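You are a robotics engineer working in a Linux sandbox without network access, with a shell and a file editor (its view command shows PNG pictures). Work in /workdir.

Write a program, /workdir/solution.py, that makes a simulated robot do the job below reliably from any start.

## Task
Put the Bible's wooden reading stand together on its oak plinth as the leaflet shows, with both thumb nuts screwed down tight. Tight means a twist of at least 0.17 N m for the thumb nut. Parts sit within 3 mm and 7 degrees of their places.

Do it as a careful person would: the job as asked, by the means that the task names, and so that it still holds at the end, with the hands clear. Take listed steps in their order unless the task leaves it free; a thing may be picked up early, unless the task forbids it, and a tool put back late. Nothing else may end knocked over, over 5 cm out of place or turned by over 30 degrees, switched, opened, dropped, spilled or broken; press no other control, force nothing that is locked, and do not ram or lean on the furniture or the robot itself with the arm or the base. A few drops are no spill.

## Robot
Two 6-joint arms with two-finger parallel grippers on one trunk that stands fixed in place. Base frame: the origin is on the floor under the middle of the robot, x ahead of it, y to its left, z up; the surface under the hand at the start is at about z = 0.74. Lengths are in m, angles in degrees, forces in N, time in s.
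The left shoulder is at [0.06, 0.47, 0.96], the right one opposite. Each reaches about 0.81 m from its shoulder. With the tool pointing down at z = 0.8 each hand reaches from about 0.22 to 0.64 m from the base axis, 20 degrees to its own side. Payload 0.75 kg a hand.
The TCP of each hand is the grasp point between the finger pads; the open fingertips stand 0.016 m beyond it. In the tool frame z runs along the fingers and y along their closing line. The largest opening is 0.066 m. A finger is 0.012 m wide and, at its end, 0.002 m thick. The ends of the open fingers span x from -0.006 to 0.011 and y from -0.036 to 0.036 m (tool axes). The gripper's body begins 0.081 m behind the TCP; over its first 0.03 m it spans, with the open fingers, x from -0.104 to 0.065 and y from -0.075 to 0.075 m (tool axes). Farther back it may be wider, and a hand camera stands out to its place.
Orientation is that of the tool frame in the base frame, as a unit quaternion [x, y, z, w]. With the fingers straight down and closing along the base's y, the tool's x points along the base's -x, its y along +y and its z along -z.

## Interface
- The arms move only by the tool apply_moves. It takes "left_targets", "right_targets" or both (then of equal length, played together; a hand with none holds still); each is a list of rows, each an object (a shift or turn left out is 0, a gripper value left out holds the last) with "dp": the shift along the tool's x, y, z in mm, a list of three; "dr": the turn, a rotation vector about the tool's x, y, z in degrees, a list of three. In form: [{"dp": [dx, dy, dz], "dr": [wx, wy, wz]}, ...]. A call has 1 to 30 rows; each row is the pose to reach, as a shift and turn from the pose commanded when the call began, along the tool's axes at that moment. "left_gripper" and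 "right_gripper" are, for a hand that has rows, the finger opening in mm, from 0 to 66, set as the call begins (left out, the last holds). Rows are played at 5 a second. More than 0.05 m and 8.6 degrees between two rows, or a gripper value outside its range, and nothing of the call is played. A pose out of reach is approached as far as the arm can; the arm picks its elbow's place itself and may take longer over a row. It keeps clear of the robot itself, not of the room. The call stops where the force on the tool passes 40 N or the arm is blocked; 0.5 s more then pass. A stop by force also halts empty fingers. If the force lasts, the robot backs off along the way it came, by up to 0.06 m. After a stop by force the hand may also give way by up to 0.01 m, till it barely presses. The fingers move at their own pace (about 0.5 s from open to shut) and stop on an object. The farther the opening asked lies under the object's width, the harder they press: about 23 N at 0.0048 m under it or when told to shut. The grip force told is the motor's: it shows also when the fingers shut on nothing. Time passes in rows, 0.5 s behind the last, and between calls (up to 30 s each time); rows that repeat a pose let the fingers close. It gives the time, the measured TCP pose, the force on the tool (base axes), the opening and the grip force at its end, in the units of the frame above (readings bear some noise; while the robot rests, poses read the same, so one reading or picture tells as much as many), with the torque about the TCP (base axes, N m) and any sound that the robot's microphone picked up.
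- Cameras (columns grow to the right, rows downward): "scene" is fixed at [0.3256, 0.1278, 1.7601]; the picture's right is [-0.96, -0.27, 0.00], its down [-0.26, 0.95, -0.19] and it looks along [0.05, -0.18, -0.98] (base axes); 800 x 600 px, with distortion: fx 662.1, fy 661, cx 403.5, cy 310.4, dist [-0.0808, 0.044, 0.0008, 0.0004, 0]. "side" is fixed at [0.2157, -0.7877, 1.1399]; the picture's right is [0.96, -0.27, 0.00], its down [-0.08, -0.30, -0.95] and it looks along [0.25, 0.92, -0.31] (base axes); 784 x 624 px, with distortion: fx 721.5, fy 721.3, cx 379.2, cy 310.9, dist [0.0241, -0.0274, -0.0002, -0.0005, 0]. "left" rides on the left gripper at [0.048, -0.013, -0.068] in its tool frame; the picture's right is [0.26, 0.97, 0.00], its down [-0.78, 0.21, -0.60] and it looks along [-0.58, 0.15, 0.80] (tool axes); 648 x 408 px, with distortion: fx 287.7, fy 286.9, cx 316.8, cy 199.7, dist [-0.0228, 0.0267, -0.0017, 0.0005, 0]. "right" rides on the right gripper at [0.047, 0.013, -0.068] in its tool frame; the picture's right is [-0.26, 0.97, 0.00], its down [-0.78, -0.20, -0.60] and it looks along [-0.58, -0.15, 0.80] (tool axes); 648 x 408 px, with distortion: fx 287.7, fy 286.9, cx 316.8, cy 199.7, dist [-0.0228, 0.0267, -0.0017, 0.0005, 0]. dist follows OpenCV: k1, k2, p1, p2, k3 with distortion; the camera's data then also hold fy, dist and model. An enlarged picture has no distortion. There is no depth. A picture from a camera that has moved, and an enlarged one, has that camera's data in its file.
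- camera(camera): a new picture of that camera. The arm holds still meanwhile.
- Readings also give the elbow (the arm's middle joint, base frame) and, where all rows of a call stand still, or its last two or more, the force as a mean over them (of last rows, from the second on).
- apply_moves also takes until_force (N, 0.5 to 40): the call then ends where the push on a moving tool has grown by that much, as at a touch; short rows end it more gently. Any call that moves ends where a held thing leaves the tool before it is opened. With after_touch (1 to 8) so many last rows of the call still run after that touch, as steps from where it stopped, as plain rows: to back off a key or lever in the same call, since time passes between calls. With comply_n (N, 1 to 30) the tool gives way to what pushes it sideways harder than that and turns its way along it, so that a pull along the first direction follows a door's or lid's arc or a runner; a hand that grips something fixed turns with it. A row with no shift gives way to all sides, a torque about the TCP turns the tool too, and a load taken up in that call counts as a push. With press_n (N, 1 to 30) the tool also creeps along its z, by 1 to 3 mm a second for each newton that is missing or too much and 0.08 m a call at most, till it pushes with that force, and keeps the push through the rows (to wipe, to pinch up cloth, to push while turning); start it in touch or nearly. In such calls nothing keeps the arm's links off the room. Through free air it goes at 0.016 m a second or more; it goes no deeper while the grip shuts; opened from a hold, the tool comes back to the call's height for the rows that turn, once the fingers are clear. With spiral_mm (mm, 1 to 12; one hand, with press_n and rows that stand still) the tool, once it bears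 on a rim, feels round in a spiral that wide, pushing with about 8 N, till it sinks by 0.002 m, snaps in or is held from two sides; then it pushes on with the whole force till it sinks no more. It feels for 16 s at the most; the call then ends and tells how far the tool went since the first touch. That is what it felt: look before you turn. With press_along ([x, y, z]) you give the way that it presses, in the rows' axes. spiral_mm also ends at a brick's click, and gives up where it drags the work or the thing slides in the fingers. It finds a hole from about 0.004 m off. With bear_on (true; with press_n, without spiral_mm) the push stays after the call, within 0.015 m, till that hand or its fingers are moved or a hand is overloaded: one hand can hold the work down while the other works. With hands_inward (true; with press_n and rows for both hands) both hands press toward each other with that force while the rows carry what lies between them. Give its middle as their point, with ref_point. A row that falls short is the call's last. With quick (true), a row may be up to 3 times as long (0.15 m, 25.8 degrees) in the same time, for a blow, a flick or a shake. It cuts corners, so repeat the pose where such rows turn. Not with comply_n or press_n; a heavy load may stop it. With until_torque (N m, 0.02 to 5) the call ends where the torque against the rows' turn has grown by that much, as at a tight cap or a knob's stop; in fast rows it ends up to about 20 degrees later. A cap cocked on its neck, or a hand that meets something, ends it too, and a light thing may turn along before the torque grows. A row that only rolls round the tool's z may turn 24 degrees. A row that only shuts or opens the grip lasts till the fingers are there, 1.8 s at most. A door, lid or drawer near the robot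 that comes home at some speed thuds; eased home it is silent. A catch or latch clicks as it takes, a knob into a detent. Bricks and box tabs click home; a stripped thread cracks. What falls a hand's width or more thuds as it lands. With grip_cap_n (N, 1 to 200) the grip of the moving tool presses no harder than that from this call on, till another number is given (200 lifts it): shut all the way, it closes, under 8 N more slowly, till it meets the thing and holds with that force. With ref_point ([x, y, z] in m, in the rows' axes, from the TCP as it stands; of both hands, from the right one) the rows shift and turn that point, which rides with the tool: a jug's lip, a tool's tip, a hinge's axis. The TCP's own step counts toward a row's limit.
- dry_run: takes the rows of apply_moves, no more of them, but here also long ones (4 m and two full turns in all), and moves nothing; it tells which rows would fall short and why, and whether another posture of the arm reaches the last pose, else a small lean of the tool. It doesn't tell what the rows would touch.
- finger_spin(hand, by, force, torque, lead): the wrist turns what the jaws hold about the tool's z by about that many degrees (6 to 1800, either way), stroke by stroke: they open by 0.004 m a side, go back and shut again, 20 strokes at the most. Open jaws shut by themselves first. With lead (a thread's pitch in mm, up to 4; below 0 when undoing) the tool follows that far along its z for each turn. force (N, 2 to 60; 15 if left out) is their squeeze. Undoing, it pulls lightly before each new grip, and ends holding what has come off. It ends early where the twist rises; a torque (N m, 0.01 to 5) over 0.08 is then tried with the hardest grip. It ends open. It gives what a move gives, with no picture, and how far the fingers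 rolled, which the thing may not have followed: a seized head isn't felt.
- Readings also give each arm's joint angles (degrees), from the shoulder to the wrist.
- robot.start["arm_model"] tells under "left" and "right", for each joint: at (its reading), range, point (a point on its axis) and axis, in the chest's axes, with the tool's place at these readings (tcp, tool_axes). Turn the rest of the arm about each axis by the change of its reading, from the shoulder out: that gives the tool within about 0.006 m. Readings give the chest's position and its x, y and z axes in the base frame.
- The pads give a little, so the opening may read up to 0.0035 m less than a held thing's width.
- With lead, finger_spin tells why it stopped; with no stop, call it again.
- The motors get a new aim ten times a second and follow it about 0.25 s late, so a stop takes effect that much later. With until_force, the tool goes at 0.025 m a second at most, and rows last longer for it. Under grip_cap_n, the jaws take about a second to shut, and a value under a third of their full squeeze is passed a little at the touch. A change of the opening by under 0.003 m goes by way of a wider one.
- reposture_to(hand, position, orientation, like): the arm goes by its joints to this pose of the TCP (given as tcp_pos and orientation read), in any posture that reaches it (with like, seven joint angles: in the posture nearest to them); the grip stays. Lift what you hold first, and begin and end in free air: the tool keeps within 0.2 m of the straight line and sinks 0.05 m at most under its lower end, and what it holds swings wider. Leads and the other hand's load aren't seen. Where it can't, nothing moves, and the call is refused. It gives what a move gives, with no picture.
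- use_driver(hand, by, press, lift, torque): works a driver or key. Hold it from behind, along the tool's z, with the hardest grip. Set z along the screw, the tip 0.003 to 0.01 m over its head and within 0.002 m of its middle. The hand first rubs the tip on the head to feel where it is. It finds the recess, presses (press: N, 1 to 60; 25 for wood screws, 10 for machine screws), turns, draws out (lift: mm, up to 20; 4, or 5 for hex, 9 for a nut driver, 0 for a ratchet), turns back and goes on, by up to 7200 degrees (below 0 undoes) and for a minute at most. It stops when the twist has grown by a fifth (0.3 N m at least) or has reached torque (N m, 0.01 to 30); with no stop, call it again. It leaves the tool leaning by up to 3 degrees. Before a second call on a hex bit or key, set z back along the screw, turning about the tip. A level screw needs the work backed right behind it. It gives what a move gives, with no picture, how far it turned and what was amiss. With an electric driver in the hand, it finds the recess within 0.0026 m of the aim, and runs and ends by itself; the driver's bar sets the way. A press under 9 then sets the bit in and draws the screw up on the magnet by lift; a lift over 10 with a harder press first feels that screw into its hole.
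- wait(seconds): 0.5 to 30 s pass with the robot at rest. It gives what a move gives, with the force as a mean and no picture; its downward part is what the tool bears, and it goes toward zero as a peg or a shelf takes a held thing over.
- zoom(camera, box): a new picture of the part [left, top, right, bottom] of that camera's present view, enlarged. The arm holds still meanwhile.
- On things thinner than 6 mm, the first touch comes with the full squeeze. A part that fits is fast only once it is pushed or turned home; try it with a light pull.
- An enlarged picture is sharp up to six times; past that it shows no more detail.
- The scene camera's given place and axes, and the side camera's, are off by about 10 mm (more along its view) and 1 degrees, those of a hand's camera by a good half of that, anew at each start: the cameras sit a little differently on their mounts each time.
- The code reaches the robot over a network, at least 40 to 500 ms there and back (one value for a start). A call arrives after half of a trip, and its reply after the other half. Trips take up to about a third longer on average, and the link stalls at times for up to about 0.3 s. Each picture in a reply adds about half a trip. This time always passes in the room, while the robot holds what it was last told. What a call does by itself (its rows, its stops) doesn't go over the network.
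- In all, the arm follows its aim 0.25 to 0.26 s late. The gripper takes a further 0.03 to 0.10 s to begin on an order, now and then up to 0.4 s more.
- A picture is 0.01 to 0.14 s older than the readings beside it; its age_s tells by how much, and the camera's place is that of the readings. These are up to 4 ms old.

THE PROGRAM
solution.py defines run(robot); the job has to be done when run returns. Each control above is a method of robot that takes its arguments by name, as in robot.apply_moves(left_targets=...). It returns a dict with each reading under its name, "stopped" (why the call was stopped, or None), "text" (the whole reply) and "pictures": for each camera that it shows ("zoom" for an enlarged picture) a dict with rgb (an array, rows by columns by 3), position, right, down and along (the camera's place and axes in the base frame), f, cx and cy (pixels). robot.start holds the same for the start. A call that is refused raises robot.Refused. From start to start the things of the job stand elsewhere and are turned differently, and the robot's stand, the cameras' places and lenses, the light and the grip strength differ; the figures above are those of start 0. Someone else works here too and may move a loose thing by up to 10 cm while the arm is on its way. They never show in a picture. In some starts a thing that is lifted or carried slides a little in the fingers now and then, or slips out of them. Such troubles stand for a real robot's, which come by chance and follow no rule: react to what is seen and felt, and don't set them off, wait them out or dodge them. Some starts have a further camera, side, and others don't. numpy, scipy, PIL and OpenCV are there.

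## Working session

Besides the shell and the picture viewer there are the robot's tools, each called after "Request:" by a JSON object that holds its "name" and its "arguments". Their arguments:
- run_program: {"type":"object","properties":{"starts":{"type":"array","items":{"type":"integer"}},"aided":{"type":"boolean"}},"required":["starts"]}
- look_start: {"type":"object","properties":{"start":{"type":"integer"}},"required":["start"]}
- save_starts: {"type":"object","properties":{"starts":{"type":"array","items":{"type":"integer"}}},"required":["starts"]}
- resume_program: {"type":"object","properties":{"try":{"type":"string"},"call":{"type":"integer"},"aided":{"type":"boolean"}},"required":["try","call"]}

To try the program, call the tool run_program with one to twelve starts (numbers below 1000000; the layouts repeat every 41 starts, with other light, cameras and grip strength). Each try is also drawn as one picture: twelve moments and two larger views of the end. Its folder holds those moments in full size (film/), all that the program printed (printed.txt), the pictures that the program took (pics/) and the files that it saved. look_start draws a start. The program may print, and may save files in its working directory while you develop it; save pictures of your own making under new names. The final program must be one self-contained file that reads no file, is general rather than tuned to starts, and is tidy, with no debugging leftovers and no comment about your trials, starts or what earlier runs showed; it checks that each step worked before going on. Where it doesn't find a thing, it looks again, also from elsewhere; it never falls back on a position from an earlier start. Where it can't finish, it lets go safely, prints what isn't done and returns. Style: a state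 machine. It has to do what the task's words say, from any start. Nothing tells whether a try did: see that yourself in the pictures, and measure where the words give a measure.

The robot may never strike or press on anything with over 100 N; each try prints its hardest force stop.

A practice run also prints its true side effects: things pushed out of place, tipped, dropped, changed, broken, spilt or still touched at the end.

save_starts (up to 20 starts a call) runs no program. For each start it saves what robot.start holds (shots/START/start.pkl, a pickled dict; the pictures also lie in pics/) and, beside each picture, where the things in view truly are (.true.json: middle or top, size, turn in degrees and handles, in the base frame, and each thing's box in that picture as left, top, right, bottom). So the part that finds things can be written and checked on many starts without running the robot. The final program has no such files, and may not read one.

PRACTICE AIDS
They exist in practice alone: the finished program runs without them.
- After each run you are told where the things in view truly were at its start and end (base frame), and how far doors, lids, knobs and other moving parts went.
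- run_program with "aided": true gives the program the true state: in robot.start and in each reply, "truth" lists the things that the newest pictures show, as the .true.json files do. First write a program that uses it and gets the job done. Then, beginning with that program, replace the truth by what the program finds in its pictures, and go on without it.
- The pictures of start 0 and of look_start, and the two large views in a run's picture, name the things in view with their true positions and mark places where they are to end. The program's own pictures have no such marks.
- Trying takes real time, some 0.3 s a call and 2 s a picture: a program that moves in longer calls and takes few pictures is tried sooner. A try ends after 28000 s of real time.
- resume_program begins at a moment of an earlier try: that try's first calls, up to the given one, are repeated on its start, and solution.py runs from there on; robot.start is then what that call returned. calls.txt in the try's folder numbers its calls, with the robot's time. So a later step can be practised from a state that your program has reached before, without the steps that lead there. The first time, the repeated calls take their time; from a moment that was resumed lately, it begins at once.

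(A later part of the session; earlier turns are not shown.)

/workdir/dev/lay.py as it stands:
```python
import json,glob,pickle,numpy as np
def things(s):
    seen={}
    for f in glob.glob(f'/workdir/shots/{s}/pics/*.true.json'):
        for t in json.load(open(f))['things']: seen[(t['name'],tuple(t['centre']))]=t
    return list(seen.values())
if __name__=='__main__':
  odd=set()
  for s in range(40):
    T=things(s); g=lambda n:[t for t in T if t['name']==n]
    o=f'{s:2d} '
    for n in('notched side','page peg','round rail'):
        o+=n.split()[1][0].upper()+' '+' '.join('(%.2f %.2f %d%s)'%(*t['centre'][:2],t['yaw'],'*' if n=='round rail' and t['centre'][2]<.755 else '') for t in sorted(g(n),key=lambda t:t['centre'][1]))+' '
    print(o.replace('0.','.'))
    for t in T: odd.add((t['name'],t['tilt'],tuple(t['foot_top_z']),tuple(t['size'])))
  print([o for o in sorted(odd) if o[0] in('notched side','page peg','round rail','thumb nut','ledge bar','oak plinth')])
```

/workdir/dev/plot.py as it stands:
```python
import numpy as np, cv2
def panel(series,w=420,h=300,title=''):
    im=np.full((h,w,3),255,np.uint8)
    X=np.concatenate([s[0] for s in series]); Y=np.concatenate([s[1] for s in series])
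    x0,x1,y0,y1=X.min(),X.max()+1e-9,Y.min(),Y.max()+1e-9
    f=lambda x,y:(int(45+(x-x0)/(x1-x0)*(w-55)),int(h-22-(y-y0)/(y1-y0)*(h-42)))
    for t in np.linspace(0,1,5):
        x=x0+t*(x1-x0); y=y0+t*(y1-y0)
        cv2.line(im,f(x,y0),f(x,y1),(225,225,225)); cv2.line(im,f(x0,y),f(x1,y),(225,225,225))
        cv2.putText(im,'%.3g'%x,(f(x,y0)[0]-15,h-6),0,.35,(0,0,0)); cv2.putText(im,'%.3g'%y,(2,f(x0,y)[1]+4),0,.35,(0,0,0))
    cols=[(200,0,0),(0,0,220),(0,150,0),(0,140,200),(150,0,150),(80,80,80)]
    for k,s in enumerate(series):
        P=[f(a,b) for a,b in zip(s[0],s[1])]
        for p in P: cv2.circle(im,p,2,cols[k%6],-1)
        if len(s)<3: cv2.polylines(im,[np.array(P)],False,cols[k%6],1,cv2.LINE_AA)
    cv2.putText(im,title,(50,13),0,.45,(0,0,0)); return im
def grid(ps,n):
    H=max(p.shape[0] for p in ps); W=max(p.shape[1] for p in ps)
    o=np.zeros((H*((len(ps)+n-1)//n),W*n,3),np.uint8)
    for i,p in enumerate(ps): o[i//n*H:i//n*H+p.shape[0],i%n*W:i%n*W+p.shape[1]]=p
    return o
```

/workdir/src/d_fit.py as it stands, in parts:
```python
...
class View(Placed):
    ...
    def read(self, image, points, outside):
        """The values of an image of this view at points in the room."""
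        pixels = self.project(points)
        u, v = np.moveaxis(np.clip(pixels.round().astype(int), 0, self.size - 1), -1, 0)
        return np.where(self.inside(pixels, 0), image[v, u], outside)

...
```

```bash
cd /workdir; cat src/h_plan.py src/i_moves.py
```

```text
# ---------------------------------------------------------------- planning

FINE, NEAR, ROOMY = 3 * MM, 8 * MM, 20 * MM
# One way to have a part in a hand; the tool's pose in the part's frame is way @ grasp.pose.
Hold = namedtuple("Hold", "cost arm grasp way")
# A hold, and what follows it: the goal's pose for the part, or the part's pose in the air and the next hold.
Plan = namedtuple("Plan", "cost hold pose taker")


def hand_points(opening):
    return np.vstack([finger_shape(opening).skin(6 * MM), PALM.skin(12 * MM)])


class Room:
    """The height of all that a hand has to keep clear of, with three widths of margin."""

    def __init__(self, world, without=(), hands=()):
        things = [thing for thing in world.things if thing not in without and (thing.carrier in hands or not thing.held)]
        self.heights = np.maximum(world.clutter.heights, world.relief(things))
        for points in (carry(arm.pose, hand_points(arm.opening)) for arm in hands):
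            np.maximum.at(self.heights, cells(points), points[:, 2] - TABLE)
        self.tops = {margin: TABLE + grown(self.heights, round(margin / CELL)) for margin in (FINE, NEAR, ROOMY)}

    def gap(self, points, margin):
        return float(np.min(points[:, 2] - self.tops[margin][cells(points)]))

    def roomy(self, pose, points):
        return self.gap(carry(pose, points), ROOMY) > ROOMY

    def crowding(self, pose, opening):
        """A cost for how near an open hand comes to things on its way in to a pose; infinite where it touches."""
        fingers, palm = finger_shape(opening).skin(6 * MM), PALM.skin(12 * MM)
        for back in (0, 0.02, 0.05):
            there = backed(pose, back)
            if self.gap(carry(there, fingers), FINE) < 1.2 * MM or self.gap(carry(there, palm), NEAR) < NEAR:
                return np.inf
        return float(np.clip(1 - self.gap(carry(pose, palm), ROOMY) / ROOMY, 0, 1.5))


def strain(arm, *poses):
    """A cost for how near these poses take an arm to the ends of its joints; infinite beyond them."""
    cost = 0.0
    for pose in poses:
        joints, spare = arm.reach(pose)
        slack = min(np.min(joints - LOWEST), np.min(HIGHEST - joints), joints[4] - 8 * DEG)
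        if spare < 7 * MM or slack < 7 * DEG:
            return np.inf
        cost = max(cost, max(0, 35 * MM - spare) / (15 * MM) + max(0, 25 * DEG - slack) / (20 * DEG))
    return cost


def holds(arm, room, kind, pose, grasps=None, facing=None):
    """The ways in which an arm can have a part at a pose, the best first; facing is what its camera should see."""
    grasps = kind.grasps if grasps is None else grasps
    tools = pose @ np.array(kind.alike)[:, None] @ np.array([grasp.pose for grasp in grasps])
    wrists = tools[..., :3, 3] - HAND * tools[..., :3, 2]
    near = np.linalg.norm(wrists - arm.shoulder, axis=-1) < UPPER_ARM + FOREARM + 0.02
    found = []
    for i, k in np.argwhere(near & (tools[..., 2, 2] < -0.4) & (np.abs(tools[..., 2, 1]) < 0.6)):
        tool, grasp = tools[i, k], grasps[k]
        cost = strain(arm, tool, raised(tool, kind.entry + 0.025), backed(tool, 0.06))
        if cost < np.inf:
            cost += room.crowding(tool, grasp.opening) + grasp.cost + 3 * abs(tool[2, 1]) + 1 + tool[2, 2]
        if facing is not None:
            cost += 0.6 * (1 + tool[:3, 0] @ (facing - tool[:3, 3]) / max(0.08, length(facing - tool[:3, 3])))
        if cost < np.inf:
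            found.append(Hold(cost, arm, grasp, kind.alike[i]))
    return sorted(found, key=lambda hold: hold.cost)


def hands_clear(giver, taker):
    """Whether two holds on one part leave both hands room, also as they open and draw back."""
    relative = inverse(giver.way @ giver.grasp.pose) @ taker.way @ taker.grasp.pose
    if relative[2, 2] > np.cos(35 * DEG) or length(carry(relative, -0.09 * EZ) + 0.09 * EZ) < 0.1:
        return False
    if PALM.distance(carry(relative, PALM.skin(12 * MM))) < 14 * MM:
        return False
    for first, second, placing in ((giver, taker, relative), (taker, giver, inverse(relative))):
        shut = finger_shape(first.grasp.width)
        for opening, back in ((second.grasp.width, 0), (second.grasp.opening, 0), (second.grasp.opening, 0.02)):
            points = carry(backed(placing, back), finger_shape(opening).skin(6 * MM))
            if shut.distance(points) < 4 * MM or PALM.distance(points) < 12 * MM:
                return False
    return True


def meeting(room, kind, giver, taker):
    """A cost and a pose for a part in the air at which both hands can have it."""
    tools = {hold.arm.side: hold.way @ hold.grasp.pose for hold in (giver, taker)}
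    leftward = unit(tools[-1][:3, 2] - tools[1][:3, 2])
    up = -tools[1][:3, 2] - tools[-1][:3, 2]
    up = unit(up) if length(up) > 0.1 else across(leftward)[0]
    local = frame(np.array([np.cross(leftward, up), leftward, up]).T, (tools[1][:3, 3] + tools[-1][:3, 3]) / 2)
    points = np.vstack([kind.shape.skin(8 * MM)] + [carry(tool, hand_points(WIDE)) for tool in tools.values()])
    options = itertools.product((0, 25, -25, 50, -50, 80, -80, 120, -120, 180), (0, 20, -20), (0, 20, -20),
                                (0.4, 0.34, 0.28), (0.88, 0.93, 0.98, 1.03))
    rated = sorted((abs(pitch) / 50 + (abs(yaw) + abs(bank)) / 40 + 6 * (0.4 - x) + 6 * (z - 0.88), pitch, yaw, bank, x, z)
                   for pitch, yaw, bank, x, z in options)
    best = np.inf, None
    for cost, pitch, yaw, bank, x, z in rated[:400]:
        if cost >= best[0]:
            break
        pose = frame(about_z(yaw * DEG) @ about_y(-pitch * DEG) @ turn(EX * bank * DEG), (x, 0, z)) @ inverse(local)
        for hold in (giver, taker):
            tool = pose @ tools[hold.arm.side]
            cost += strain(hold.arm, tool, backed(tool, 0.1)) if cost < best[0] else 0
        if cost < best[0] and room.roomy(pose, points):
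            best = cost, pose
    return best


class Router:
    """Plans how a part gets from one of several holds to its goal, through the other hand where need be."""

    def __init__(self, world, thing, goal):
        self.world, self.kind, self.goal = world, thing.kind, goal
        self.room = Room(world, without=[thing])
        self.facing = world.all(plinth_kind)[0].pose[:3, 3]

    def endings(self, arm, grasps):
        """For each grasp, the best hold with which the arm can put the part at the goal."""
        if self.kind is nut_kind:
            grasps = [grasp for grasp in grasps if grasp.pose[2, 2] < -np.cos(10 * DEG)]
        found = holds(arm, self.room, self.kind, self.goal, grasps, self.facing) if grasps else []
        return {hold.grasp: hold for hold in reversed(found)}

    def direct(self, starts):
        plans = []
        for arm in self.world.arms:
            ends = self.endings(arm, list(dict.fromkeys(hold.grasp for hold in starts if hold.arm is arm)))
            plans += [Plan(hold.cost + ends[hold.grasp].cost, hold, ends[hold.grasp].way, None)
                      for hold in starts if hold.arm is arm and hold.grasp in ends]
        return min(plans, key=lambda plan: plan.cost, default=None)

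    def passing(self, starts, takers, budget=6000):
        """The cheapest way from one of the starts to one of the takers, whose cost is that of all that follows."""
        starts = list({(hold.arm, hold.grasp): hold for hold in reversed(starts)}.values())
        pairs = sorted(((start, taker) for start in starts for taker in takers if taker.arm is not start.arm),
                       key=lambda pair: pair[0].cost + pair[1].cost)
        best = Plan(np.inf, None, None, None)
        for start, taker in pairs[:budget]:
            if start.cost + taker.cost + 1 >= best.cost:
                break
            giver = start._replace(way=np.eye(4))
            for way in self.kind.alike[::max(1, len(self.kind.alike) // 16) | 1]:
                if hands_clear(giver, taker._replace(way=way)):
                    cost, pose = meeting(self.room, self.kind, giver, taker._replace(way=way))
                    if start.cost + taker.cost + cost < best.cost:
                        best = Plan(start.cost + taker.cost + cost, start, pose, taker._replace(way=way))
                    if cost < 1:
                        break
        return best if best.hold else None

    def plan(self, starts, passes=2):
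        direct = self.direct(starts)
        if not passes or (direct and direct.cost < starts[0].cost + 6):
            return direct
        ends = sorted((hold for arm in self.world.arms for hold in self.endings(arm, self.kind.grasps).values()),
                      key=lambda hold: hold.cost)
        single = self.passing(starts, ends)
        if direct and (not single or direct.cost < single.cost + 3):
            return direct
        if single or passes < 2:
            return single
        middles = [Hold(grasp.cost, arm, grasp, np.eye(4)) for arm in self.world.arms
                   for grasp in sorted(self.kind.grasps, key=lambda grasp: grasp.cost)[::3]]
        onward = (self.passing([middle], ends, 12) for middle in middles)
        return self.passing(starts, [plan.hold._replace(cost=plan.cost) for plan in onward if plan])


def resting_place(world, thing, starts, keep_free):
    """A plan and a free place on the table, handy for the right arm, to lay a part down at."""
    room = Room(world, without=[thing])
    free = ~grown((keep_free | ~world.clutter.floor | (room.heights > 0)).astype(np.uint8), 12).astype(bool)
    rest = max(thing.kind.rests, key=lambda rest: rest[2, :3] @ thing.pose[2, :3])
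    places = CELL_PLACES[60:280:8, 60:560:8].reshape(-1, 2)
    options = []
    for arm in {hold.arm for hold in starts}:
        ranges = [np.linalg.norm(places - each.shoulder[:2], axis=1) for each in (world.right, arm)]
        costs = (40 * np.maximum(ranges[0] - 0.5, 0) + 40 * np.maximum(0.33 - ranges[0], 0)
                 + 20 * np.maximum(ranges[1] - 0.54, 0) + 2 * np.linalg.norm(places - thing.pose[:2, 3], axis=1))
        for yaw in np.arange(0, 180, 30) * DEG if thing.kind is not nut_kind else [0]:
            outline = carry(spin(EZ, yaw) @ rest, thing.shape.skin(12 * MM))[:, None, :2]
            fitting = np.flatnonzero(free[cells(places + outline)].all(1))
            options += [(costs[k], arm, flat_pose(*places[k], TABLE, yaw) @ rest)
                        for k in fitting[np.argsort(costs[fitting])[:12:3]]]
    best = np.inf, None, None
    for cost, arm, pose in sorted(options, key=lambda option: option[0])[:14]:
        mine = [hold for hold in starts if hold.arm is arm]
        ends = holds(arm, room, thing.kind, pose, list(dict.fromkeys(hold.grasp for hold in mine))[:12])
        ends = {hold.grasp: hold for hold in reversed(ends)}
        for hold in mine:
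            if hold.grasp in ends and cost + hold.cost + ends[hold.grasp].cost < best[0]:
                total = cost + hold.cost + ends[hold.grasp].cost
                best = total, Plan(total, hold, ends[hold.grasp].way, None), pose
    return best[1:]


def stretch(arm, plinth):
    """How far out an arm has to work, fingers down, on a plinth at this pose."""
    spots = [(x, y, 0) for x, y in STUDS] + [(x, y + dy, 0) for x, y in SLOTS for dy in (0, 45)]
    return np.linalg.norm(carry(plinth, np.array(spots) * MM)[:, :2] - arm.shoulder[:2], axis=1).max()


def way_of_plinth(world):
    """A hold and the poses by which to slide the plinth into the right arm's reach, and the floor that takes."""
    arm, plinth = world.right, world.all(plinth_kind)[0]
    loose = [thing for thing in world.things if thing.carrier in (None, plinth) and thing.kind in NEEDED]
    room = Room(world, without=loose)
    blocked = ~world.clutter.floor | (room.heights > 0)
    clearance = CELL * cv2.distanceTransform((~blocked).astype(np.uint8), cv2.DIST_L2, 3)
    outline = plinth.points(10 * MM)
    outline = outline[outline[:, 2] < TABLE + 2 * MM]
    at_start = clearance[cells(outline)].min()

    def swept(corners):
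        return np.vstack([np.linspace(a, b, 2 + int(length(b - a) / 0.008)) for a, b in zip(corners, corners[1:])])

    def passable(steps):
        gone = np.linalg.norm(steps, axis=1)
        return np.all(clearance[cells(outline + steps[:, None])].min(0) > np.minimum(0.02, at_start + 0.2 * gone) - 3 * MM)

    moves = [np.array([x, y, 0]) for x in np.arange(-0.28, 0.05, 0.01) for y in np.arange(-0.32, 0.1, 0.01)]
    costs = [100 * max(0, stretch(arm, shift(*move) @ plinth.pose) - 0.535) + 3 * length(move)
             + 30 * max(0, 0.035 - clearance[cells(outline + move)].min()) for move in moves]
    starts = holds(arm, room, plinth_kind, plinth.pose)
    for k in np.argsort(costs)[:300]:
        for via in (moves[k] / 2, moves[k] * (0.7, 0.2, 0), moves[k] * EX, moves[k] * EY):
            steps = swept([ORIGIN, via, moves[k]])
            if not passable(steps):
                continue
            poses = [shift(*move) @ plinth.pose for move in (via, moves[k])]
            for hold in starts:
                tools = [shift(*step) @ plinth.pose @ hold.grasp.pose for step in steps[::4]]
                if strain(arm, *tools) + sum(room.crowding(tool, hold.grasp.opening) for tool in tools) < np.inf:
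                    floor = footprint((outline + steps[:, None]).reshape(-1, 3), 0.02)
                    return hold, poses, floor | footprint(outline + moves[k], 0.035)
    return None


# ------------------------------------------------------------------- moves

class Trouble(Exception):
    """A step did not come out as it should."""


class Hands:
    """The moves of the job, each guided by the hand's camera and checked."""

    def __init__(self, world):
        self.world = world

    def gripped(self, arm):
        """Whether the fingers have shut on something of the width that their grasp is meant for."""
        return -5 * MM < arm.opening - arm.grasp.width < 3.5 * MM

    def expect(self, arm, stopped=None):
        load = self.world.load(arm)
        if load and arm.opening < 3 * MM:
            raise Trouble(f"the {load.kind.name} has left the {arm.name} hand")
        if stopped:
            raise Trouble(f"the {arm.name} arm was {stopped}")

    def move(self, arm, pose, pace=0.5, **options):
        self.expect(arm, arm.move(pose, pace, **options))

    def see(self, arm, thing, above=False):
        if not self.world.look(arm, thing, above):
            raise Trouble(f"the {arm.name} camera does not show the {thing.kind.name} where it should be")

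    def travel(self, arm, target, opening=None, stay_up=False):
        """Goes to a pose: up till there is room, across, and down."""
        world, load = self.world, self.world.load(arm)
        room = Room(world, hands=[world.other(arm)])
        points = hand_points(max(arm.opening, opening or 0))
        if load:
            points = np.vstack([points, carry(load.local, load.shape.skin(8 * MM))])

        def above(pose):
            heights = [raised(pose, height) for height in np.arange(0, 0.3, 0.01)]
            return next((each for each in heights if room.roomy(each, points)), pose)

        rise, end = above(arm.pose), above(target)
        first, last = arm.joints_for(rise), arm.joints_for(end)
        count = 2 + int(np.abs(last - first)[:5].max() / (1.5 * DEG) + abs(last - first)[5] / (8 * DEG))
        crossing, up = np.linspace(first, last, count), np.array([0, -1, 0, 0, 1, 0]) * DEG
        lifts = np.array([next((lift for lift in range(30) if room.gap(carry(arm.pose_at(joints + lift * up), points), ROOMY)
                                > 0.8 * ROOMY), 30) for joints in crossing])
        offsets = np.abs(np.subtract.outer(np.arange(count), np.arange(count)))
        lifts = (lifts - np.maximum(offsets - 3, 0)).max(1)
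        if apart(arm.pose, arm.pose_at(first + lifts[0] * up))[0] > 5 * MM:
            self.expect(arm, arm.follow(arm.straight(rise) + [first + lifts[0] * up], 0.6))
        self.expect(arm, arm.follow(crossing + np.outer(lifts, up), 0.8 if load else 1.0, opening=opening))
        if apart(arm.pose, target)[0] > 8 * MM and not stay_up:
            self.move(arm, target, 0.6)

    def retire(self, arm):
        """Takes an empty hand out of the way and out of sight; one with a load only rises clear."""
        if self.world.load(arm):
            self.travel(arm, arm.pose, stay_up=True)
        elif apart(arm.pose, arm.rest)[0] > 0.03:
            self.travel(arm, arm.rest)

    def home_in(self, arm, pose, tolerance, tries=3):
        """Repeats the aim at a pose till the soft joints have come that near to it."""
        for _ in range(tries):
            if length(arm.pose[:3, 3] - pose[:3, 3]) < tolerance:
                break
            self.expect(arm, arm.play([arm.joints_for(pose)] * 2))

    def approach(self, thing, hold, distance=0.06):
        """Brings the open hand in front of a hold on a thing, and looks at it."""
        self.travel(hold.arm, backed(thing.pose @ hold.way @ hold.grasp.pose, distance), hold.grasp.opening)
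        self.see(hold.arm, thing)

    def close_on(self, thing, hold):
        """Goes in to a hold on a thing and shuts the hand; gives the thing's pose in the hand."""
        arm, tool = hold.arm, hold.way @ hold.grasp.pose
        self.move(arm, backed(thing.pose @ tool, 0.022), 0.4)
        self.see(arm, thing)
        self.move(arm, backed(thing.pose @ tool, 0.008), 0.4)
        for back in (0.004, 0.001):
            self.expect(arm, arm.play([arm.joints_for(backed(thing.pose @ tool, back))] * 2))
        self.home_in(arm, thing.pose @ tool, 1.8 * MM, 2)
        if apart(arm.pose, thing.pose @ tool)[0] > 5 * MM:
            raise Trouble(f"the {arm.name} hand does not get to the {thing.kind.name}")
        arm.grasp = hold.grasp
        arm.grip(0)
        if not self.gripped(arm):
            raise Trouble(f"the {arm.name} hand has not got the {thing.kind.name}")
        off = inverse(thing.pose @ tool) @ arm.pose
        return inverse(hold.grasp.pose @ frame(turn(turn_vector(off[:3, :3]) * EY), off[:3, 3] * (1, 0, 1)))

    def let_go(self, arm, back=0.05):
        arm.grip(arm.grasp.opening)
        arm.grasp = None
        self.move(arm, backed(arm.pose, back), 0.3)

    def pick(self, thing, hold):
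        local = self.close_on(thing, hold)
        thing.carrier, thing.local, thing.freedom = hold.arm, local, IN_HAND
        self.move(hold.arm, raised(hold.arm.pose, thing.kind.entry + 0.015), 0.2)
        self.see(hold.arm, thing)

    def hand_over(self, thing, pose, taker):
        giver = thing.carrier
        self.travel(giver, pose @ inverse(thing.local))
        self.see(giver, thing)
        self.approach(thing, taker, 0.08)
        local = self.close_on(thing, taker)
        thing.carrier, thing.local = taker.arm, local
        self.let_go(giver, 0.09)
        taker.arm.grip(0)
        self.expect(taker.arm)
        self.retire(giver)
        self.see(taker.arm, thing)

    def lower(self, thing, goal, heights, learn=0.0):
        """Leads a held part through these heights over its goal; tells at what height it ended."""
        arm = thing.carrier
        path = [arm.joints_for(raised(goal, height) @ inverse(thing.local)) for height in heights]
        self.expect(arm, arm.play(path + path[-1:], learn))
        return thing.pose[2, 3] - goal[2, 3]

    def lay_down(self, thing, goal):
        arm = thing.carrier
        self.travel(arm, raised(goal, 0.02) @ inverse(thing.local))
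        self.see(arm, thing)
        self.lower(thing, goal, (0.012, 0.008), 0.6)
        self.lower(thing, goal, (0.005, 0.002, -0.001))
        flat = flat_pose(*thing.pose[:2, 3], goal[2, 3], heading((thing.pose @ inverse(goal))[:3, 0]))
        thing.carrier, thing.local, thing.freedom = None, flat @ frame(goal[:3, :3]), ON_TABLE
        self.let_go(arm)
        self.see(arm, thing)

    def insert(self, thing, plinth, seat):
        """Puts a held part down into its seat on the plinth, and tries anew where it does not go in."""
        arm, entry = thing.carrier, thing.kind.entry
        self.travel(arm, raised(plinth.pose @ seat, entry + 0.02) @ inverse(thing.local))
        self.see(arm, plinth, thing.kind.seen_from_above)
        for aside in np.array([(0, 0), (0, 0), (1.2, 0), (-0.6, 1), (-0.6, -1)]) * MM:
            self.move(arm, raised(plinth.pose @ seat, entry + 0.009) @ inverse(thing.local), 0.3)
            self.see(arm, plinth, thing.kind.seen_from_above)
            goal = shift(*aside) @ plinth.pose @ seat
            for height in (6, 4.5, 3, 2.5, 2, 2):
                self.lower(thing, goal, [entry + height * MM], 0.6)
                if height <= 3 and length(thing.pose[:2, 3] - goal[:2, 3]) < 0.7 * MM:
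                    break
            if self.sink(thing, goal):
                self.see(arm, plinth)
                if misfit(thing, plinth.pose @ seat) < 1.6:
                    return
            self.move(arm, raised(arm.pose, goal[2, 3] + entry + 0.009 - thing.pose[2, 3]), 0.25)
        raise Trouble(f"the {thing.kind.name} does not go into its place")

    def sink(self, thing, goal):
        """Lowers a part from just over its seat, feeling for the way in where it lands on the rim."""
        entry = thing.kind.entry
        inside = max(0.4 * entry, 2.2 * MM)
        for top in np.arange(entry + 2 * MM, 0, -7 * MM):
            bottom = max(top - 7 * MM, -2.5 * MM)
            height = self.lower(thing, goal, np.linspace(top, bottom, 4)[1:])
            if height > max(bottom + 3 * MM, inside) and thing.kind is not nut_kind:
                self.lower(thing, goal, [height - MM])
                thing.carrier.feel_in(7, 3.5)
                self.expect(thing.carrier)
                return thing.pose[2, 3] - goal[2, 3] < inside
        return self.lower(thing, goal, (-3 * MM, -4 * MM)) < inside

    def slide(self, plinth, hold, poses):
        """Pinches the plinth's end and draws it over the table through these poses."""
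        arm, tool = hold.arm, hold.way @ hold.grasp.pose
        self.approach(plinth, hold)
        self.close_on(plinth, hold)
        height = arm.pose[2, 3]
        for pose in poses:
            target = pose @ tool
            target[2, 3] = height
            start, count = arm.pose, 1 + int(apart(arm.pose, target)[0] / 0.05)
            for k in range(count):
                before = arm.pose
                self.move(arm, between(start, target, (k + 1) / count), 0.25)
                plinth.put(shift(*(arm.pose - before)[:2, 3]) @ plinth.pose)
                self.see(arm, plinth, above=True)
        self.let_go(arm)
        self.see(arm, plinth, above=True)

    def screw(self, arm, nut, seat):
        """Turns a nut that sits on its stud down stroke by stroke; gives the twist that it ends with."""
        grasp, plinth = nut_kind.grasps[0], nut.carrier
        start, end = 165 * DEG * arm.side, -165 * DEG * arm.side
        highest, twist = nut.local[2, 3], 0.0
        for stroke in range(16):
            self.expect(arm, arm.roll(start))
            if stroke % 2 == 0:
                self.see(arm, nut)
                if stroke == 4 and nut.local[2, 3] > max(highest - 1.2 * MM, seat[2, 3] + 3 * MM):
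                    raise Trouble("the thumb nut does not take on its thread")
            height = max(0.0, nut.local[2, 3] - seat[2, 3])
            centred = frame(DOWN, (plinth.pose @ raised(seat, height) @ grasp.pose)[:3, 3])
            joints = np.r_[arm.joints_for(centred)[:5], start]
            for _ in range(3):
                if apart(arm.pose, arm.pose_at(joints))[0] > 1.5 * MM:
                    self.expect(arm, arm.play([joints] * 2))
            arm.grasp = grasp
            arm.grip(0)
            if not self.gripped(arm):
                raise Trouble("the fingers do not find the thumb nut")
            if arm.roll(end, 0.9 * MM, (23 if height > 4 * MM else 12) * DEG, until_torque=0.16):
                twist = max(twist, self.tighten(arm, end))
            nut.local = raised(nut.local, -min(0.9 * MM, height))
            arm.grip(0.036)
            if twist > TIGHT:
                break
        self.let_go(arm, 0.03)
        return twist

    def tighten(self, arm, end):
        """Turns on in small steps till the twist is ample or the pads slip; gives the most that it reached."""
        readings, peak = [0.0], 0.0
        while peak < AMPLE and len(readings) < 26 and abs(arm.joints[5]) < abs(end) + 8 * DEG:
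            arm.roll(arm.command[5] - arm.side * (3 if readings[-1] < 0.05 else 1.2) * DEG)
            readings.append(arm.twist)
            peak = max(peak, np.mean(readings[-2:]))
        return peak - WRIST_FRICTION


# Twists in N m: what the job asks with a margin, the reading to stop at, and the wrist's own share in it.
TIGHT, AMPLE, WRIST_FRICTION = 0.21, 0.37, 0.06


def misfit(thing, goal):
    """How far a part is from its goal, with 1 for 3 mm or 5 degrees."""
    off, middle = inverse(goal) @ thing.pose, thing.shape.skin().mean(0)
    axis = {nut_kind: EZ, peg_kind: EZ, rail_kind: EX}.get(thing.kind)
    if axis is None:
        angle = min(apart(way, off)[1] for way in thing.kind.alike)
    else:
        cosine = axis @ off[:3, :3] @ axis
        angle = np.arccos(np.clip(abs(cosine) if thing.kind is rail_kind else cosine, -1, 1))
    return max(length(carry(off, middle) - middle) / (3 * MM), angle / (5 * DEG))
```

```bash
cd /workdir; cat src/j_job.py; cat dev/t13.py; cat dev/lib.py; cat dev/ed.py; cat dev/rl.py
```

```text
# ------------------------------------------------------- the state machine

TRIES = 7
LOOKOUTS = [(1, (0.36, 0.2, 1.0)), (-1, (0.36, -0.15, 1.0)), (-1, (0.3, -0.42, 1.0))]
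ON_STUD = ((0.5, 0.5, 3), (1, 1, 0))
SEATED = ((0.6, 0.6, 0.6), (0.6, 0.6, 0.4))


class Job:
    """Each state is a method that does one thing and gives the next state."""

    def __init__(self, robot):
        self.world = World(robot)
        self.hands = Hands(self.world)
        self.seated = {}
        self.step = self.part = self.goal = self.plan = self.spot = self.way = None
        self.keep_free = np.zeros(MAP_SIZE, bool)
        self.troubles, self.reason = 0, None

    def run(self, state):
        while state:
            try:
                state = state()
            except (Trouble, self.world.robot.Refused) as trouble:
                print("Trouble:", trouble)
                self.troubles, self.reason = self.troubles + 1, trouble
                state = self.recover if self.troubles < TRIES else self.give_up if self.troubles == TRIES else self.report

    @property
    def plinth(self):
        return self.world.all(plinth_kind)[0]

    def wake(self):
        for arm in self.world.arms:
            arm.follow([arm.joints_for(raised(arm.pose, max(0, 1.03 - arm.pose[2, 3]))), arm.joints_for(arm.rest)])
        return self.survey

    def survey(self):
        world = self.world
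        Finder(world, world.scene_view()).take_stock()
        anchors = world.all(plinth_kind) + world.all(block_kind)
        if anchors:
            world.calibrate_scene(anchors)
        views = [(world.scene, world.hiding())]
        for arm, places in ((world.left, [(0.36, 0.2)]), (world.right, [(0.36, -0.15), (0.3, -0.42)])):
            for place in places:
                arm.follow([arm.joints_for(frame(DOWN, (*place, 1.0)))])
                if arm.mat is None and not world.calibrate(arm):
                    print(f"The {arm.name} camera's place on its mount is taken as told.")
                for radius in (70, 24):
                    world.look(arm, radius=radius)
                Finder(world, world.view, arm).take_stock()
                views.append((world.view, world.hiding(arm)))
            arm.follow([arm.joints_for(arm.rest)])
        for view, hiding in views:
            world.clutter.carve(view, world.things, hiding)
        if any(world.missing(kind) for kind in NEEDED):
            raise Trouble("not all parts are in sight")
        return self.make_way

    def make_way(self):
        """Plans the plinth's way into reach, and has the loose parts that lie on it moved aside."""
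        world = self.world
        if stretch(world.right, self.plinth.pose) < 0.555:
            self.keep_free = footprint(self.plinth.points(), 0.03)
            return self.choose
        self.way = way_of_plinth(world)
        if not self.way:
            raise Trouble("there is no free way for the plinth")
        self.keep_free, self.goal = self.way[2], None
        in_way = [thing for thing in world.things if thing.kind not in HOLDERS and (
            thing.held or (thing.carrier is None and self.keep_free[cells(thing.points())].any()))]
        self.part = max(in_way, key=lambda thing: (thing.held, thing.pose[0, 3]), default=None)
        return self.route if self.part else self.slide

    def slide(self):
        self.hands.retire(self.world.left)
        self.hands.slide(self.plinth, *self.way[:2])
        self.progress()
        return self.make_way

    def choose(self):
        """Takes the leaflet's next step and the part for it."""
        self.step = next((k for k in range(len(STEPS)) if k not in self.seated), None)
        if self.step is None:
            return self.inspect
        kind, seat = STEPS[self.step]
        parts = [thing for thing in self.world.all(kind) if thing not in self.seated.values()]
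        there = next((thing for thing in parts if not thing.held and min(
            misfit(thing, self.plinth.pose @ place) for each, place in plinth_kind.seats
            if each is kind and apart(place, seat)[0] < 0.01) < (1.5 if kind is nut_kind else 1)), None)
        held = next((thing for thing in self.world.things if thing.held), None)
        if held and (there or held.kind is not kind):
            self.part, self.goal = held, None
        elif there:
            self.part = there
            there.attach(self.plinth, ON_STUD if kind is nut_kind else SEATED)
            return self.screw if kind is nut_kind else self.check
        else:
            self.goal = raised(seat, NUT_TRAVEL) if kind is nut_kind else seat
            self.part = held or min(parts, key=lambda thing: (
                thing.carrier is self.plinth, apart(thing.pose, self.plinth.pose @ seat)[0]))
        return self.route

    def route(self):
        """Decides what is next for the part: into a hand, into the other, onto the table or into its seat."""
        world, part = self.world, self.part
        if part.held:
            starts = [Hold(0.0, part.carrier, part.carrier.grasp.moved_to(inverse(part.local)), np.eye(4))]
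        else:
            room = Room(world, without=[part])
            starts = sorted((hold for arm in world.arms for hold in holds(arm, room, part.kind, part.pose)),
                            key=lambda hold: hold.cost)
        if not starts:
            raise Trouble(f"no hand can get at the {part.kind.name}")
        self.plan = self.spot = None
        if self.goal is not None:
            upright = part.kind is ledge_kind or (part.kind is nut_kind and part.pose[2, 2] > 0.3)
            self.plan = Router(world, part, self.plinth.pose @ self.goal).plan(starts, 0 if upright else 2)
        if not self.plan:
            self.plan, self.spot = resting_place(world, part, starts, self.keep_free)
        if not self.plan:
            raise Trouble(f"there is no way on for the {part.kind.name}")
        if not part.held:
            return self.approach
        return self.hand_over if self.plan.taker else self.insert if self.spot is None else self.lay_down

    def approach(self):
        world, part, arm = self.world, self.part, self.plan.hold.arm
        planned = part.pose
        self.hands.retire(world.other(arm))
        self.hands.approach(part, self.plan.hold)
        if part.kind is nut_kind:
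            Finder(world, world.view, arm).turn_over(part)
        distance, angle = apart(planned, part.pose)
        return self.pick if distance < 8 * MM and angle < 8 * DEG else self.route

    def pick(self):
        self.hands.pick(self.part, self.plan.hold)
        return self.route

    def hand_over(self):
        self.hands.hand_over(self.part, self.plan.pose, self.plan.taker)
        return self.route

    def lay_down(self):
        self.hands.lay_down(self.part, self.spot @ self.plan.pose)
        return self.make_way

    def insert(self):
        part, arm = self.part, self.part.carrier
        self.hands.insert(part, self.plinth, self.goal @ self.plan.pose)
        if part.kind is nut_kind:
            part.attach(self.plinth, ON_STUD)
            arm.grip(0.036)
            arm.grasp = None
            return self.screw
        part.attach(self.plinth, ASKEW)
        self.hands.let_go(arm)
        self.hands.see(arm, part, above=True)
        return self.check

    def screw(self):
        world, nut = self.world, self.part
        tool = frame(DOWN, nut.pose[:3, 3] + nut_kind.grasps[0].pose[:3, 3])
        arm = min(world.arms, key=lambda arm: length(arm.shoulder - tool[:3, 3]))
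        if length(arm.pose[:3, 3] - tool[:3, 3]) > 0.01:
            self.hands.retire(world.other(arm))
            self.hands.travel(arm, raised(tool, 0.03), 0.04)
            self.hands.see(arm, nut)
            self.hands.move(arm, frame(DOWN, nut.pose[:3, 3] + nut_kind.grasps[0].pose[:3, 3]), 0.3)
        twist = self.hands.screw(arm, nut, STEPS[self.step][1])
        self.hands.see(arm, nut)
        if twist < TIGHT:
            raise Trouble(f"the thumb nut takes a twist of only {twist:.2f} N m")
        print(f"The thumb nut is tight at {twist:.2f} N m.")
        return self.check

    def check(self):
        part, seat = self.part, STEPS[self.step][1]
        if misfit(part, self.plinth.pose @ seat) > 1:
            raise Trouble(f"the {part.kind.name} does not sit in its place")
        part.freedom, self.seated[self.step] = SEATED, part
        self.progress()
        return self.choose

    def progress(self):
        self.troubles = 0

    def inspect(self):
        for arm in self.world.arms:
            self.hands.retire(arm)
        return self.report

    def recover(self):
        """Lets go of all but a part that is still in the hand, and gets the hands clear."""
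        world = self.world
        for arm in world.arms:
            if world.load(arm) and arm.opening < 3 * MM:
                world.forget(world.load(arm))
        for arm in sorted(world.arms, key=lambda arm: world.load(arm) is not None):
            if arm.grasp and not world.load(arm):
                self.hands.let_go(arm)
            self.hands.retire(arm)
        if self.part and not self.part.held and self.part not in self.seated.values():
            world.forget(self.part)
        return self.search

    def search(self):
        """Checks the place of each thing from above, and finds those that are gone, if need be by the hands' cameras."""
        world = self.world
        finder = Finder(world, world.scene_view())
        for thing in [thing for thing in world.things if thing.carrier is None]:
            if not world.look(None, thing) and thing.seen > 12 and thing.kind in HOLDERS and finder.follow(thing):
                world.look(None, thing)
            for each in [thing] + world.riders(thing):
                if each.seen > 12 and not each.shown and each.kind not in HOLDERS:
                    world.forget(each)
        finder.take_stock()
        for side, place in LOOKOUTS:
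            arm = world.left if side > 0 else world.right
            if any(map(world.missing, NEEDED)) and not world.load(arm):
                self.hands.travel(arm, frame(DOWN, place), WIDE)
                world.look(arm, radius=40)
                Finder(world, world.view, arm).take_stock()
                self.hands.retire(arm)
        self.seated = {k: part for k, part in self.seated.items() if part in world.things}
        if any(map(world.missing, NEEDED)):
            raise Trouble(f"the {next(filter(world.missing, NEEDED)).name} is not to be found")
        return self.make_way

    def give_up(self):
        return self.report

    def report(self):
        undone = [STEPS[k][0].name for k in range(len(STEPS)) if k not in self.seated]
        print(f"Not done: {', '.join(undone)} ({self.reason})." if undone else "The reading stand is together.")


def run(robot):
    job = Job(robot)
    job.run(job.wake)
from lib import *
from lay import things
import time
KD={'oak plinth':plinth_kind,**{k.name:k for k in(ledge_kind,nut_kind,side_kind,rail_kind,peg_kind,block_kind,cradle_kind)}}
class Rb:
    Refused=KeyError
    def __init__(s,st): s.start=st
    def camera(s,camera): return {'pictures':s.start['pictures']}
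def make(s):
    st=pickle.load(open(f'/workdir/shots/{s}/start.pkl','rb')); job=Job(Rb(st)); w=job.world
    for t in things(s):
        if t['name'] in KD: w.add(KD[t['name']],tpose(t,t['name']!='round rail'))
    if not w.all(block_kind):
        sd=max(w.all(side_kind),key=lambda t:-t.pose[1,3]); w.add(block_kind,sd.pose@shift(-.065,0,-.006))
    for t in w.things:
        if t.kind in(side_kind,peg_kind): t.attach(w.all(block_kind)[0],IN_SEAT)
        if t.kind is rail_kind and t.pose[2,3]>.755 and w.all(cradle_kind): t.attach(w.all(cradle_kind)[0],IN_SEAT)
    v=w.scene_view(); sl=Slack(v.pose[:3,3],10,1); v.slacks=[sl]; fit([(v,[Body(t.shape,t.pose) for t in w.things]+w.hiding())],30)
    w.clutter.carve(v,w.things,[])
    X,Y=CELL_PLACES[...,0],CELL_PLACES[...,1]; edge=X[w.clutter.floor].min()
    m=(X>edge+.01)&(((X<.53)&(Y<.29))|((X<.66)&(Y>-.3)&(Y<.29)))
    w.clutter.floor|=m; w.clutter.heights[m]=0; w.clutter.heights[(Y>.29)&(X<.68)]=np.minimum(w.clutter.heights[(Y>.29)&(X<.68)],.09)*((Y>.34)[(Y>.29)&(X<.68)])
    return job
def hd(h):
    return '%s[%s t%d c%.1f]'%(h.arm.name[0],' '.join('%d'%x for x in carry(h.grasp.pose,(.0035,0,.008))/MM),np.degrees(np.arccos(-h.grasp.pose[2,2])),h.cost)
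if __name__=='__main__':
  for s in map(int,sys.argv[1:]):
    job=make(s); w=job.world; st=job.make_way; o=''; T0=time.time()
    if any(w.missing(k) for k in NEEDED): print(s,'missing',[k.name for k in NEEDED if w.missing(k)]); continue
    try:
      for it in range(150):
        n=st.__name__; p=job.part; t0=time.time()
        if n=='slide': job.plinth.put(job.way[1][-1]); o+=' SLIDE%s'%(job.plinth.pose[:2,3].round(2)); st=job.make_way
        elif n=='approach': h=job.plan.hold; p.carrier,p.local=h.arm,inverse(h.grasp.pose); h.arm.grasp=h.grasp; h.arm.joints=h.arm.joints_for(frame(DOWN,(.35,.3*h.arm.side,1))); o+='\n   %s %s'%(p.kind.name.split()[-1 if p.kind is not ledge_kind else 0],hd(h)); st=job.route
        elif n=='hand_over': h=job.plan.taker; p.carrier,p.local=h.arm,inverse(h.grasp.pose); h.arm.grasp=h.grasp; o+=' >%s %.1f'%(hd(h),job.plan.cost); st=job.route
        elif n=='lay_down': p.carrier,p.local=None,job.spot; o+=' lay%s'%job.spot[:2,3].round(2); st=job.make_way
        elif n=='insert': p.carrier,p.local=job.plinth,STEPS[job.step][1]; job.seated[job.step]=p; o+=' in %.1f'%job.plan.cost; st=job.choose
        elif n=='inspect': break
        else: st=st()
        if time.time()-t0>3: o+=' (%s %.0fs)'%(n,time.time()-t0)
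    except Trouble as e: o+=' TROUBLE %s'%e
    print(s,'%.0fs'%(time.time()-T0),o if len(sys.argv)<5 else ' '.join(x if 'TROUBLE' in x or 'SLIDE' in x else x.split()[0]+':'+''.join(c[0] for c in x.replace('>',' ').split() if c[:2] in('l[','r['))+('_' if 'lay' in x else '') for x in o.split('\n') if x.strip()))
import glob,pickle,sys,os
sys.path.insert(0,'/workdir/dev')
exec(''.join(open(f).read() for f in sorted(glob.glob('/workdir/src/[a-z]_*.py'))))
from plot import panel,grid
np.set_printoptions(precision=3,suppress=True,linewidth=200)
def overlay(view,bodies,S=2,peaks=True,crop=False,gamma=.8):
    im=cv2.resize((255*(view.rgb[:,:,::-1]/255)**gamma).astype(np.uint8),None,fx=S,fy=S,interpolation=cv2.INTER_CUBIC)
    e=Edges(view,bodies,[],4)
    ag=(e.strengths*np.exp(-.5*(e.offsets/1.5)**2)).max(1) if len(e.points) else []
    for p,a in zip(e.pixels,ag):
        q=((p+.5)*S-.5)*16
        cv2.circle(im,(int(q[0]),int(q[1])),18,(255,60,0) if a>.4 else (0,0,255),-1,cv2.LINE_AA,4)
    if crop and len(e.points):
        lo=np.maximum((e.pixels.min(0)-15)*S,0).astype(int); hi=((e.pixels.max(0)+15)*S).astype(int); im=im[lo[1]:hi[1],lo[0]:hi[0]]
    return im
def load(f): return pickle.load(open(f,'rb'))[0]
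def desc(T): return 'p%s r%s'%((T[:3,3]*1000).round(1),(turn_vector(T[:3,:3])/DEG).round(2))
def loadpng(f):
    import json
    p=json.load(open(f[:-4]+'.json')); p['rgb']=cv2.imread(f)[:,:,::-1]; return p
def ortho(view,T,xr,yr,S=6,step=10,gamma=.8):
    xs=np.arange(xr[0]*S,xr[1]*S)/S; ys=np.arange(yr[1]*S,yr[0]*S,-1)/S
    X,Y=np.meshgrid(xs,ys); pts=carry(T,np.stack([X,Y,0*X],-1)*MM)
    o=np.ascontiguousarray((255*(view.sample(view.project(pts))[:,:,::-1]/255)**gamma).astype(np.uint8)); g=o.copy()
    for x in range(-300,301,step):
        cv2.line(g,((x-xr[0])*S,0),((x-xr[0])*S,9999),(255,0,0),1); cv2.line(g,(0,(yr[1]-x)*S),(9999,(yr[1]-x)*S),(255,0,0),1)
    o=cv2.addWeighted(o,.65,g,.35,0)
    for x in range(-300,301,step):
        cv2.putText(o,str(x),((x-xr[0])*S+2,12),0,.4,(0,0,160)); cv2.putText(o,str(x),(2,(yr[1]-x)*S-2),0,.4,(0,0,160))
    return o
def rays(view,step=2):
    u,v=np.meshgrid(np.arange(0,view.size[0],step),np.arange(0,view.size[1],step))
    K=np.array([[view.focal[0],0,view.centre[0]],[0,view.focal[1],view.centre[1]],[0,0,1]])
    n=cv2.undistortPoints(np.stack([u,v],-1).reshape(-1,1,2).astype(float),K,view.distortion).reshape(-1,2)
    return carry(view.pose,np.c_[n,np.ones(len(n))]),u.shape
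def tint(view,bodies,S=1):
    t,sh=rays(view); r,m,n=cast(view.pose[:3,3],t,bodies); m=m.reshape(sh)
    im=overlay(view,bodies,S=S,gamma=.6); m=cv2.resize(m.astype(np.uint8),im.shape[1::-1],interpolation=cv2.INTER_NEAREST)
    im[m==BLACK]=im[m==BLACK]*.7+(0,0,70); return im
def toolR(yaw=0,tilt=0,az=0):
    return turn(tilt*DEG*np.array([np.sin(az*DEG),-np.cos(az*DEG),0]))@about_z(yaw*DEG)@DOWN
def truth(r,name): return [t for t in r['truth'] if t['name']==name]
def tpose(t,foot=True): return flat_pose(*t['centre'][:2],t['foot_top_z'][0] if foot else t['centre'][2],t['yaw']*DEG)
def sub(p,*pairs):
    p=__import__('glob').glob('/workdir/src/'+p+'_*.py')[0]; s=open(p).read()
    for a,b in zip(pairs[::2],pairs[1::2]):
        if isinstance(a,tuple):
            i=s.index(a[0]); j=s.index(a[1],i+1) if a[1] else len(s); s=s[:i]+b+s[j:]; continue
        assert s.count(a)==1,(p,a,s.count(a))
        s=s.replace(a,b)
    open(p,'w').write(s)
from aid import *
ims=[]
for n in sys.argv[2:]:
    w,arm,t=relook(sys.argv[1],int(n))
    for s in w.sights: ims.append(cv2.resize(tint(*s,S=1.2),(780,491)))
cv2.imwrite('/tmp/m.png',grid(ims,2))
```

```bash
cd /workdir; cat src/[a-z]_*.py > /tmp/sol.py; python3 -c "import ast;ast.parse(open('/tmp/sol.py').read())"; (python3 dev/t13.py 2 12 18 26 32 35 > /tmp/a.txt & python3 dev/t13.py 3 4 5 11 27 > /tmp/b.txt; wait); cat /tmp/a.txt /tmp/b.txt; cat dev/lay.py; cat dev/m.py
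```

```text
2 6s ledge:r_    nut r[-3 0 12 t0 c0.0] lay[ 0.39 -0.44] SLIDE[ 0.43 -0.24] ledge:r nut:r nut:r side:lr side:lr rail:r    rail l[0 0 -1 t0 c0.0] >r[-30 0 -1 t0 c1.9] 1.9 in 0.4 TROUBLE no hand can get at the round rail
12 6s ledge:r_    nut r[-3 0 12 t0 c0.0] lay[ 0.39 -0.51] SLIDE[ 0.42 -0.22] ledge:r nut:r nut:r side:lr side:lr rail:lr    rail r[2 0 0 t14 c2.9] in 0.8 TROUBLE no hand can get at the round rail
18 6s ledge:r_ rail:l_    nut r[-3 0 12 t0 c0.0] lay[ 0.25 -0.19] SLIDE[ 0.4  -0.21] ledge:r nut:r nut:r side:lr side:lr rail:r    rail l[0 0 -1 t0 c0.3] >r[-30 0 -1 t0 c1.9] 2.2 in 0.4 TROUBLE no hand can get at the round rail
26 6s ledge:r_    nut r[-3 0 12 t0 c0.0] lay[ 0.39 -0.4 ] SLIDE[ 0.4 -0.2] ledge:r nut:r nut:r side:lr side:lr rail:r    rail l[0 0 -1 t0 c0.0] >r[-30 0 -1 t0 c1.9] 2.2 in 0.4 TROUBLE no hand can get at the round rail
32 7s ledge:r_    nut r[-3 0 12 t0 c0.0] lay[ 0.42 -0.48] SLIDE[ 0.39 -0.18] ledge:r nut:r nut:r side:lr side:lr rail:lr    rail l[0 0 -1 t0 c0.0] >r[-30 0 -1 t0 c1.9] 2.2 in 0.4 TROUBLE no hand can get at the round rail
35 0s  TROUBLE no hand can get at the round rail
3 4s ledge:r_ rail:r_ nut:r_    nut r[-3 0 12 t0 c0.0] TROUBLE there is no way on for the thumb nut
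4 2s ledge:r_    nut r[-3 0 12 t0 c0.0] lay[ 0.33 -0.12] SLIDE[ 0.46 -0.3 ] ledge:r nut:r    nut r[-3 0 12 t0 c0.0] in 0.1 TROUBLE no hand can get at the notched side
5 0s  TROUBLE no hand can get at the ledge bar
11 14s  TROUBLE there is no free way for the plinth
27 3s ledge:r_    nut r[-3 0 12 t0 c-0.0] lay[ 0.39 -0.52] SLIDE[ 0.44 -0.25] ledge:r nut:r    nut r[-3 0 12 t0 c0.0] in 0.1 TROUBLE no hand can get at the notched side
import json,glob,pickle,numpy as np
def things(s):
    seen={}
    for f in glob.glob(f'/workdir/shots/{s}/pics/*.true.json'):
        for t in json.load(open(f))['things']: seen[(t['name'],tuple(t['centre']))]=t
    return list(seen.values())
if __name__=='__main__':
  odd=set()
  for s in range(40):
    T=things(s); g=lambda n:[t for t in T if t['name']==n]
    o=f'{s:2d} '
    for n in('notched side','page peg','round rail'):
        o+=n.split()[1][0].upper()+' '+' '.join('(%.2f %.2f %d%s)'%(*t['centre'][:2],t['yaw'],'*' if n=='round rail' and t['centre'][2]<.755 else '') for t in sorted(g(n),key=lambda t:t['centre'][1]))+' '
    print(o.replace('0.','.'))
    for t in T: odd.add((t['name'],t['tilt'],tuple(t['foot_top_z']),tuple(t['size'])))
  print([o for o in sorted(odd) if o[0] in('notched side','page peg','round rail','thumb nut','ledge bar','oak plinth')])
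import sys,cv2; sys.path.insert(0,'/workdir/dev')
from plot import grid
a=sys.argv[1:]; n=2; W=780
if a[0].startswith('-'): n=int(a.pop(0)[1:]); W=1560//n
ims=[cv2.imread(f if '.' in f else 'L%04d%s.jpg'%(int(f.rstrip('z')),'z'*f.endswith('z'))) for f in a]
ims=[cv2.resize(i,(W,W*i.shape[0]//i.shape[1]),interpolation=cv2.INTER_AREA) for i in ims]
for i,f in zip(ims,a): cv2.putText(i,f[-22:],(5,18),0,.6,(0,255,255),2)
cv2.imwrite('/tmp/m.png',grid(ims,n))
```

```bash
cd /workdir; python3 - <<'E'
import cv2,numpy as np
ims=[]
for s in (2,12,18,26,32,35):
    im=cv2.imread(f'shots/{s}/pics/'+[f for f in __import__('os').listdir(f'shots/{s}/pics') if f.endswith('scene.png')][0])
    cv2.putText(im,str(s),(10,40),0,1.2,(0,0,255),2); ims.append(cv2.resize(im,(640,480)))
cv2.imwrite('/tmp/m.png',np.vstack([np.hstack(ims[:3]),np.hstack(ims[3:])]))
E
```

```text
(no output)
```

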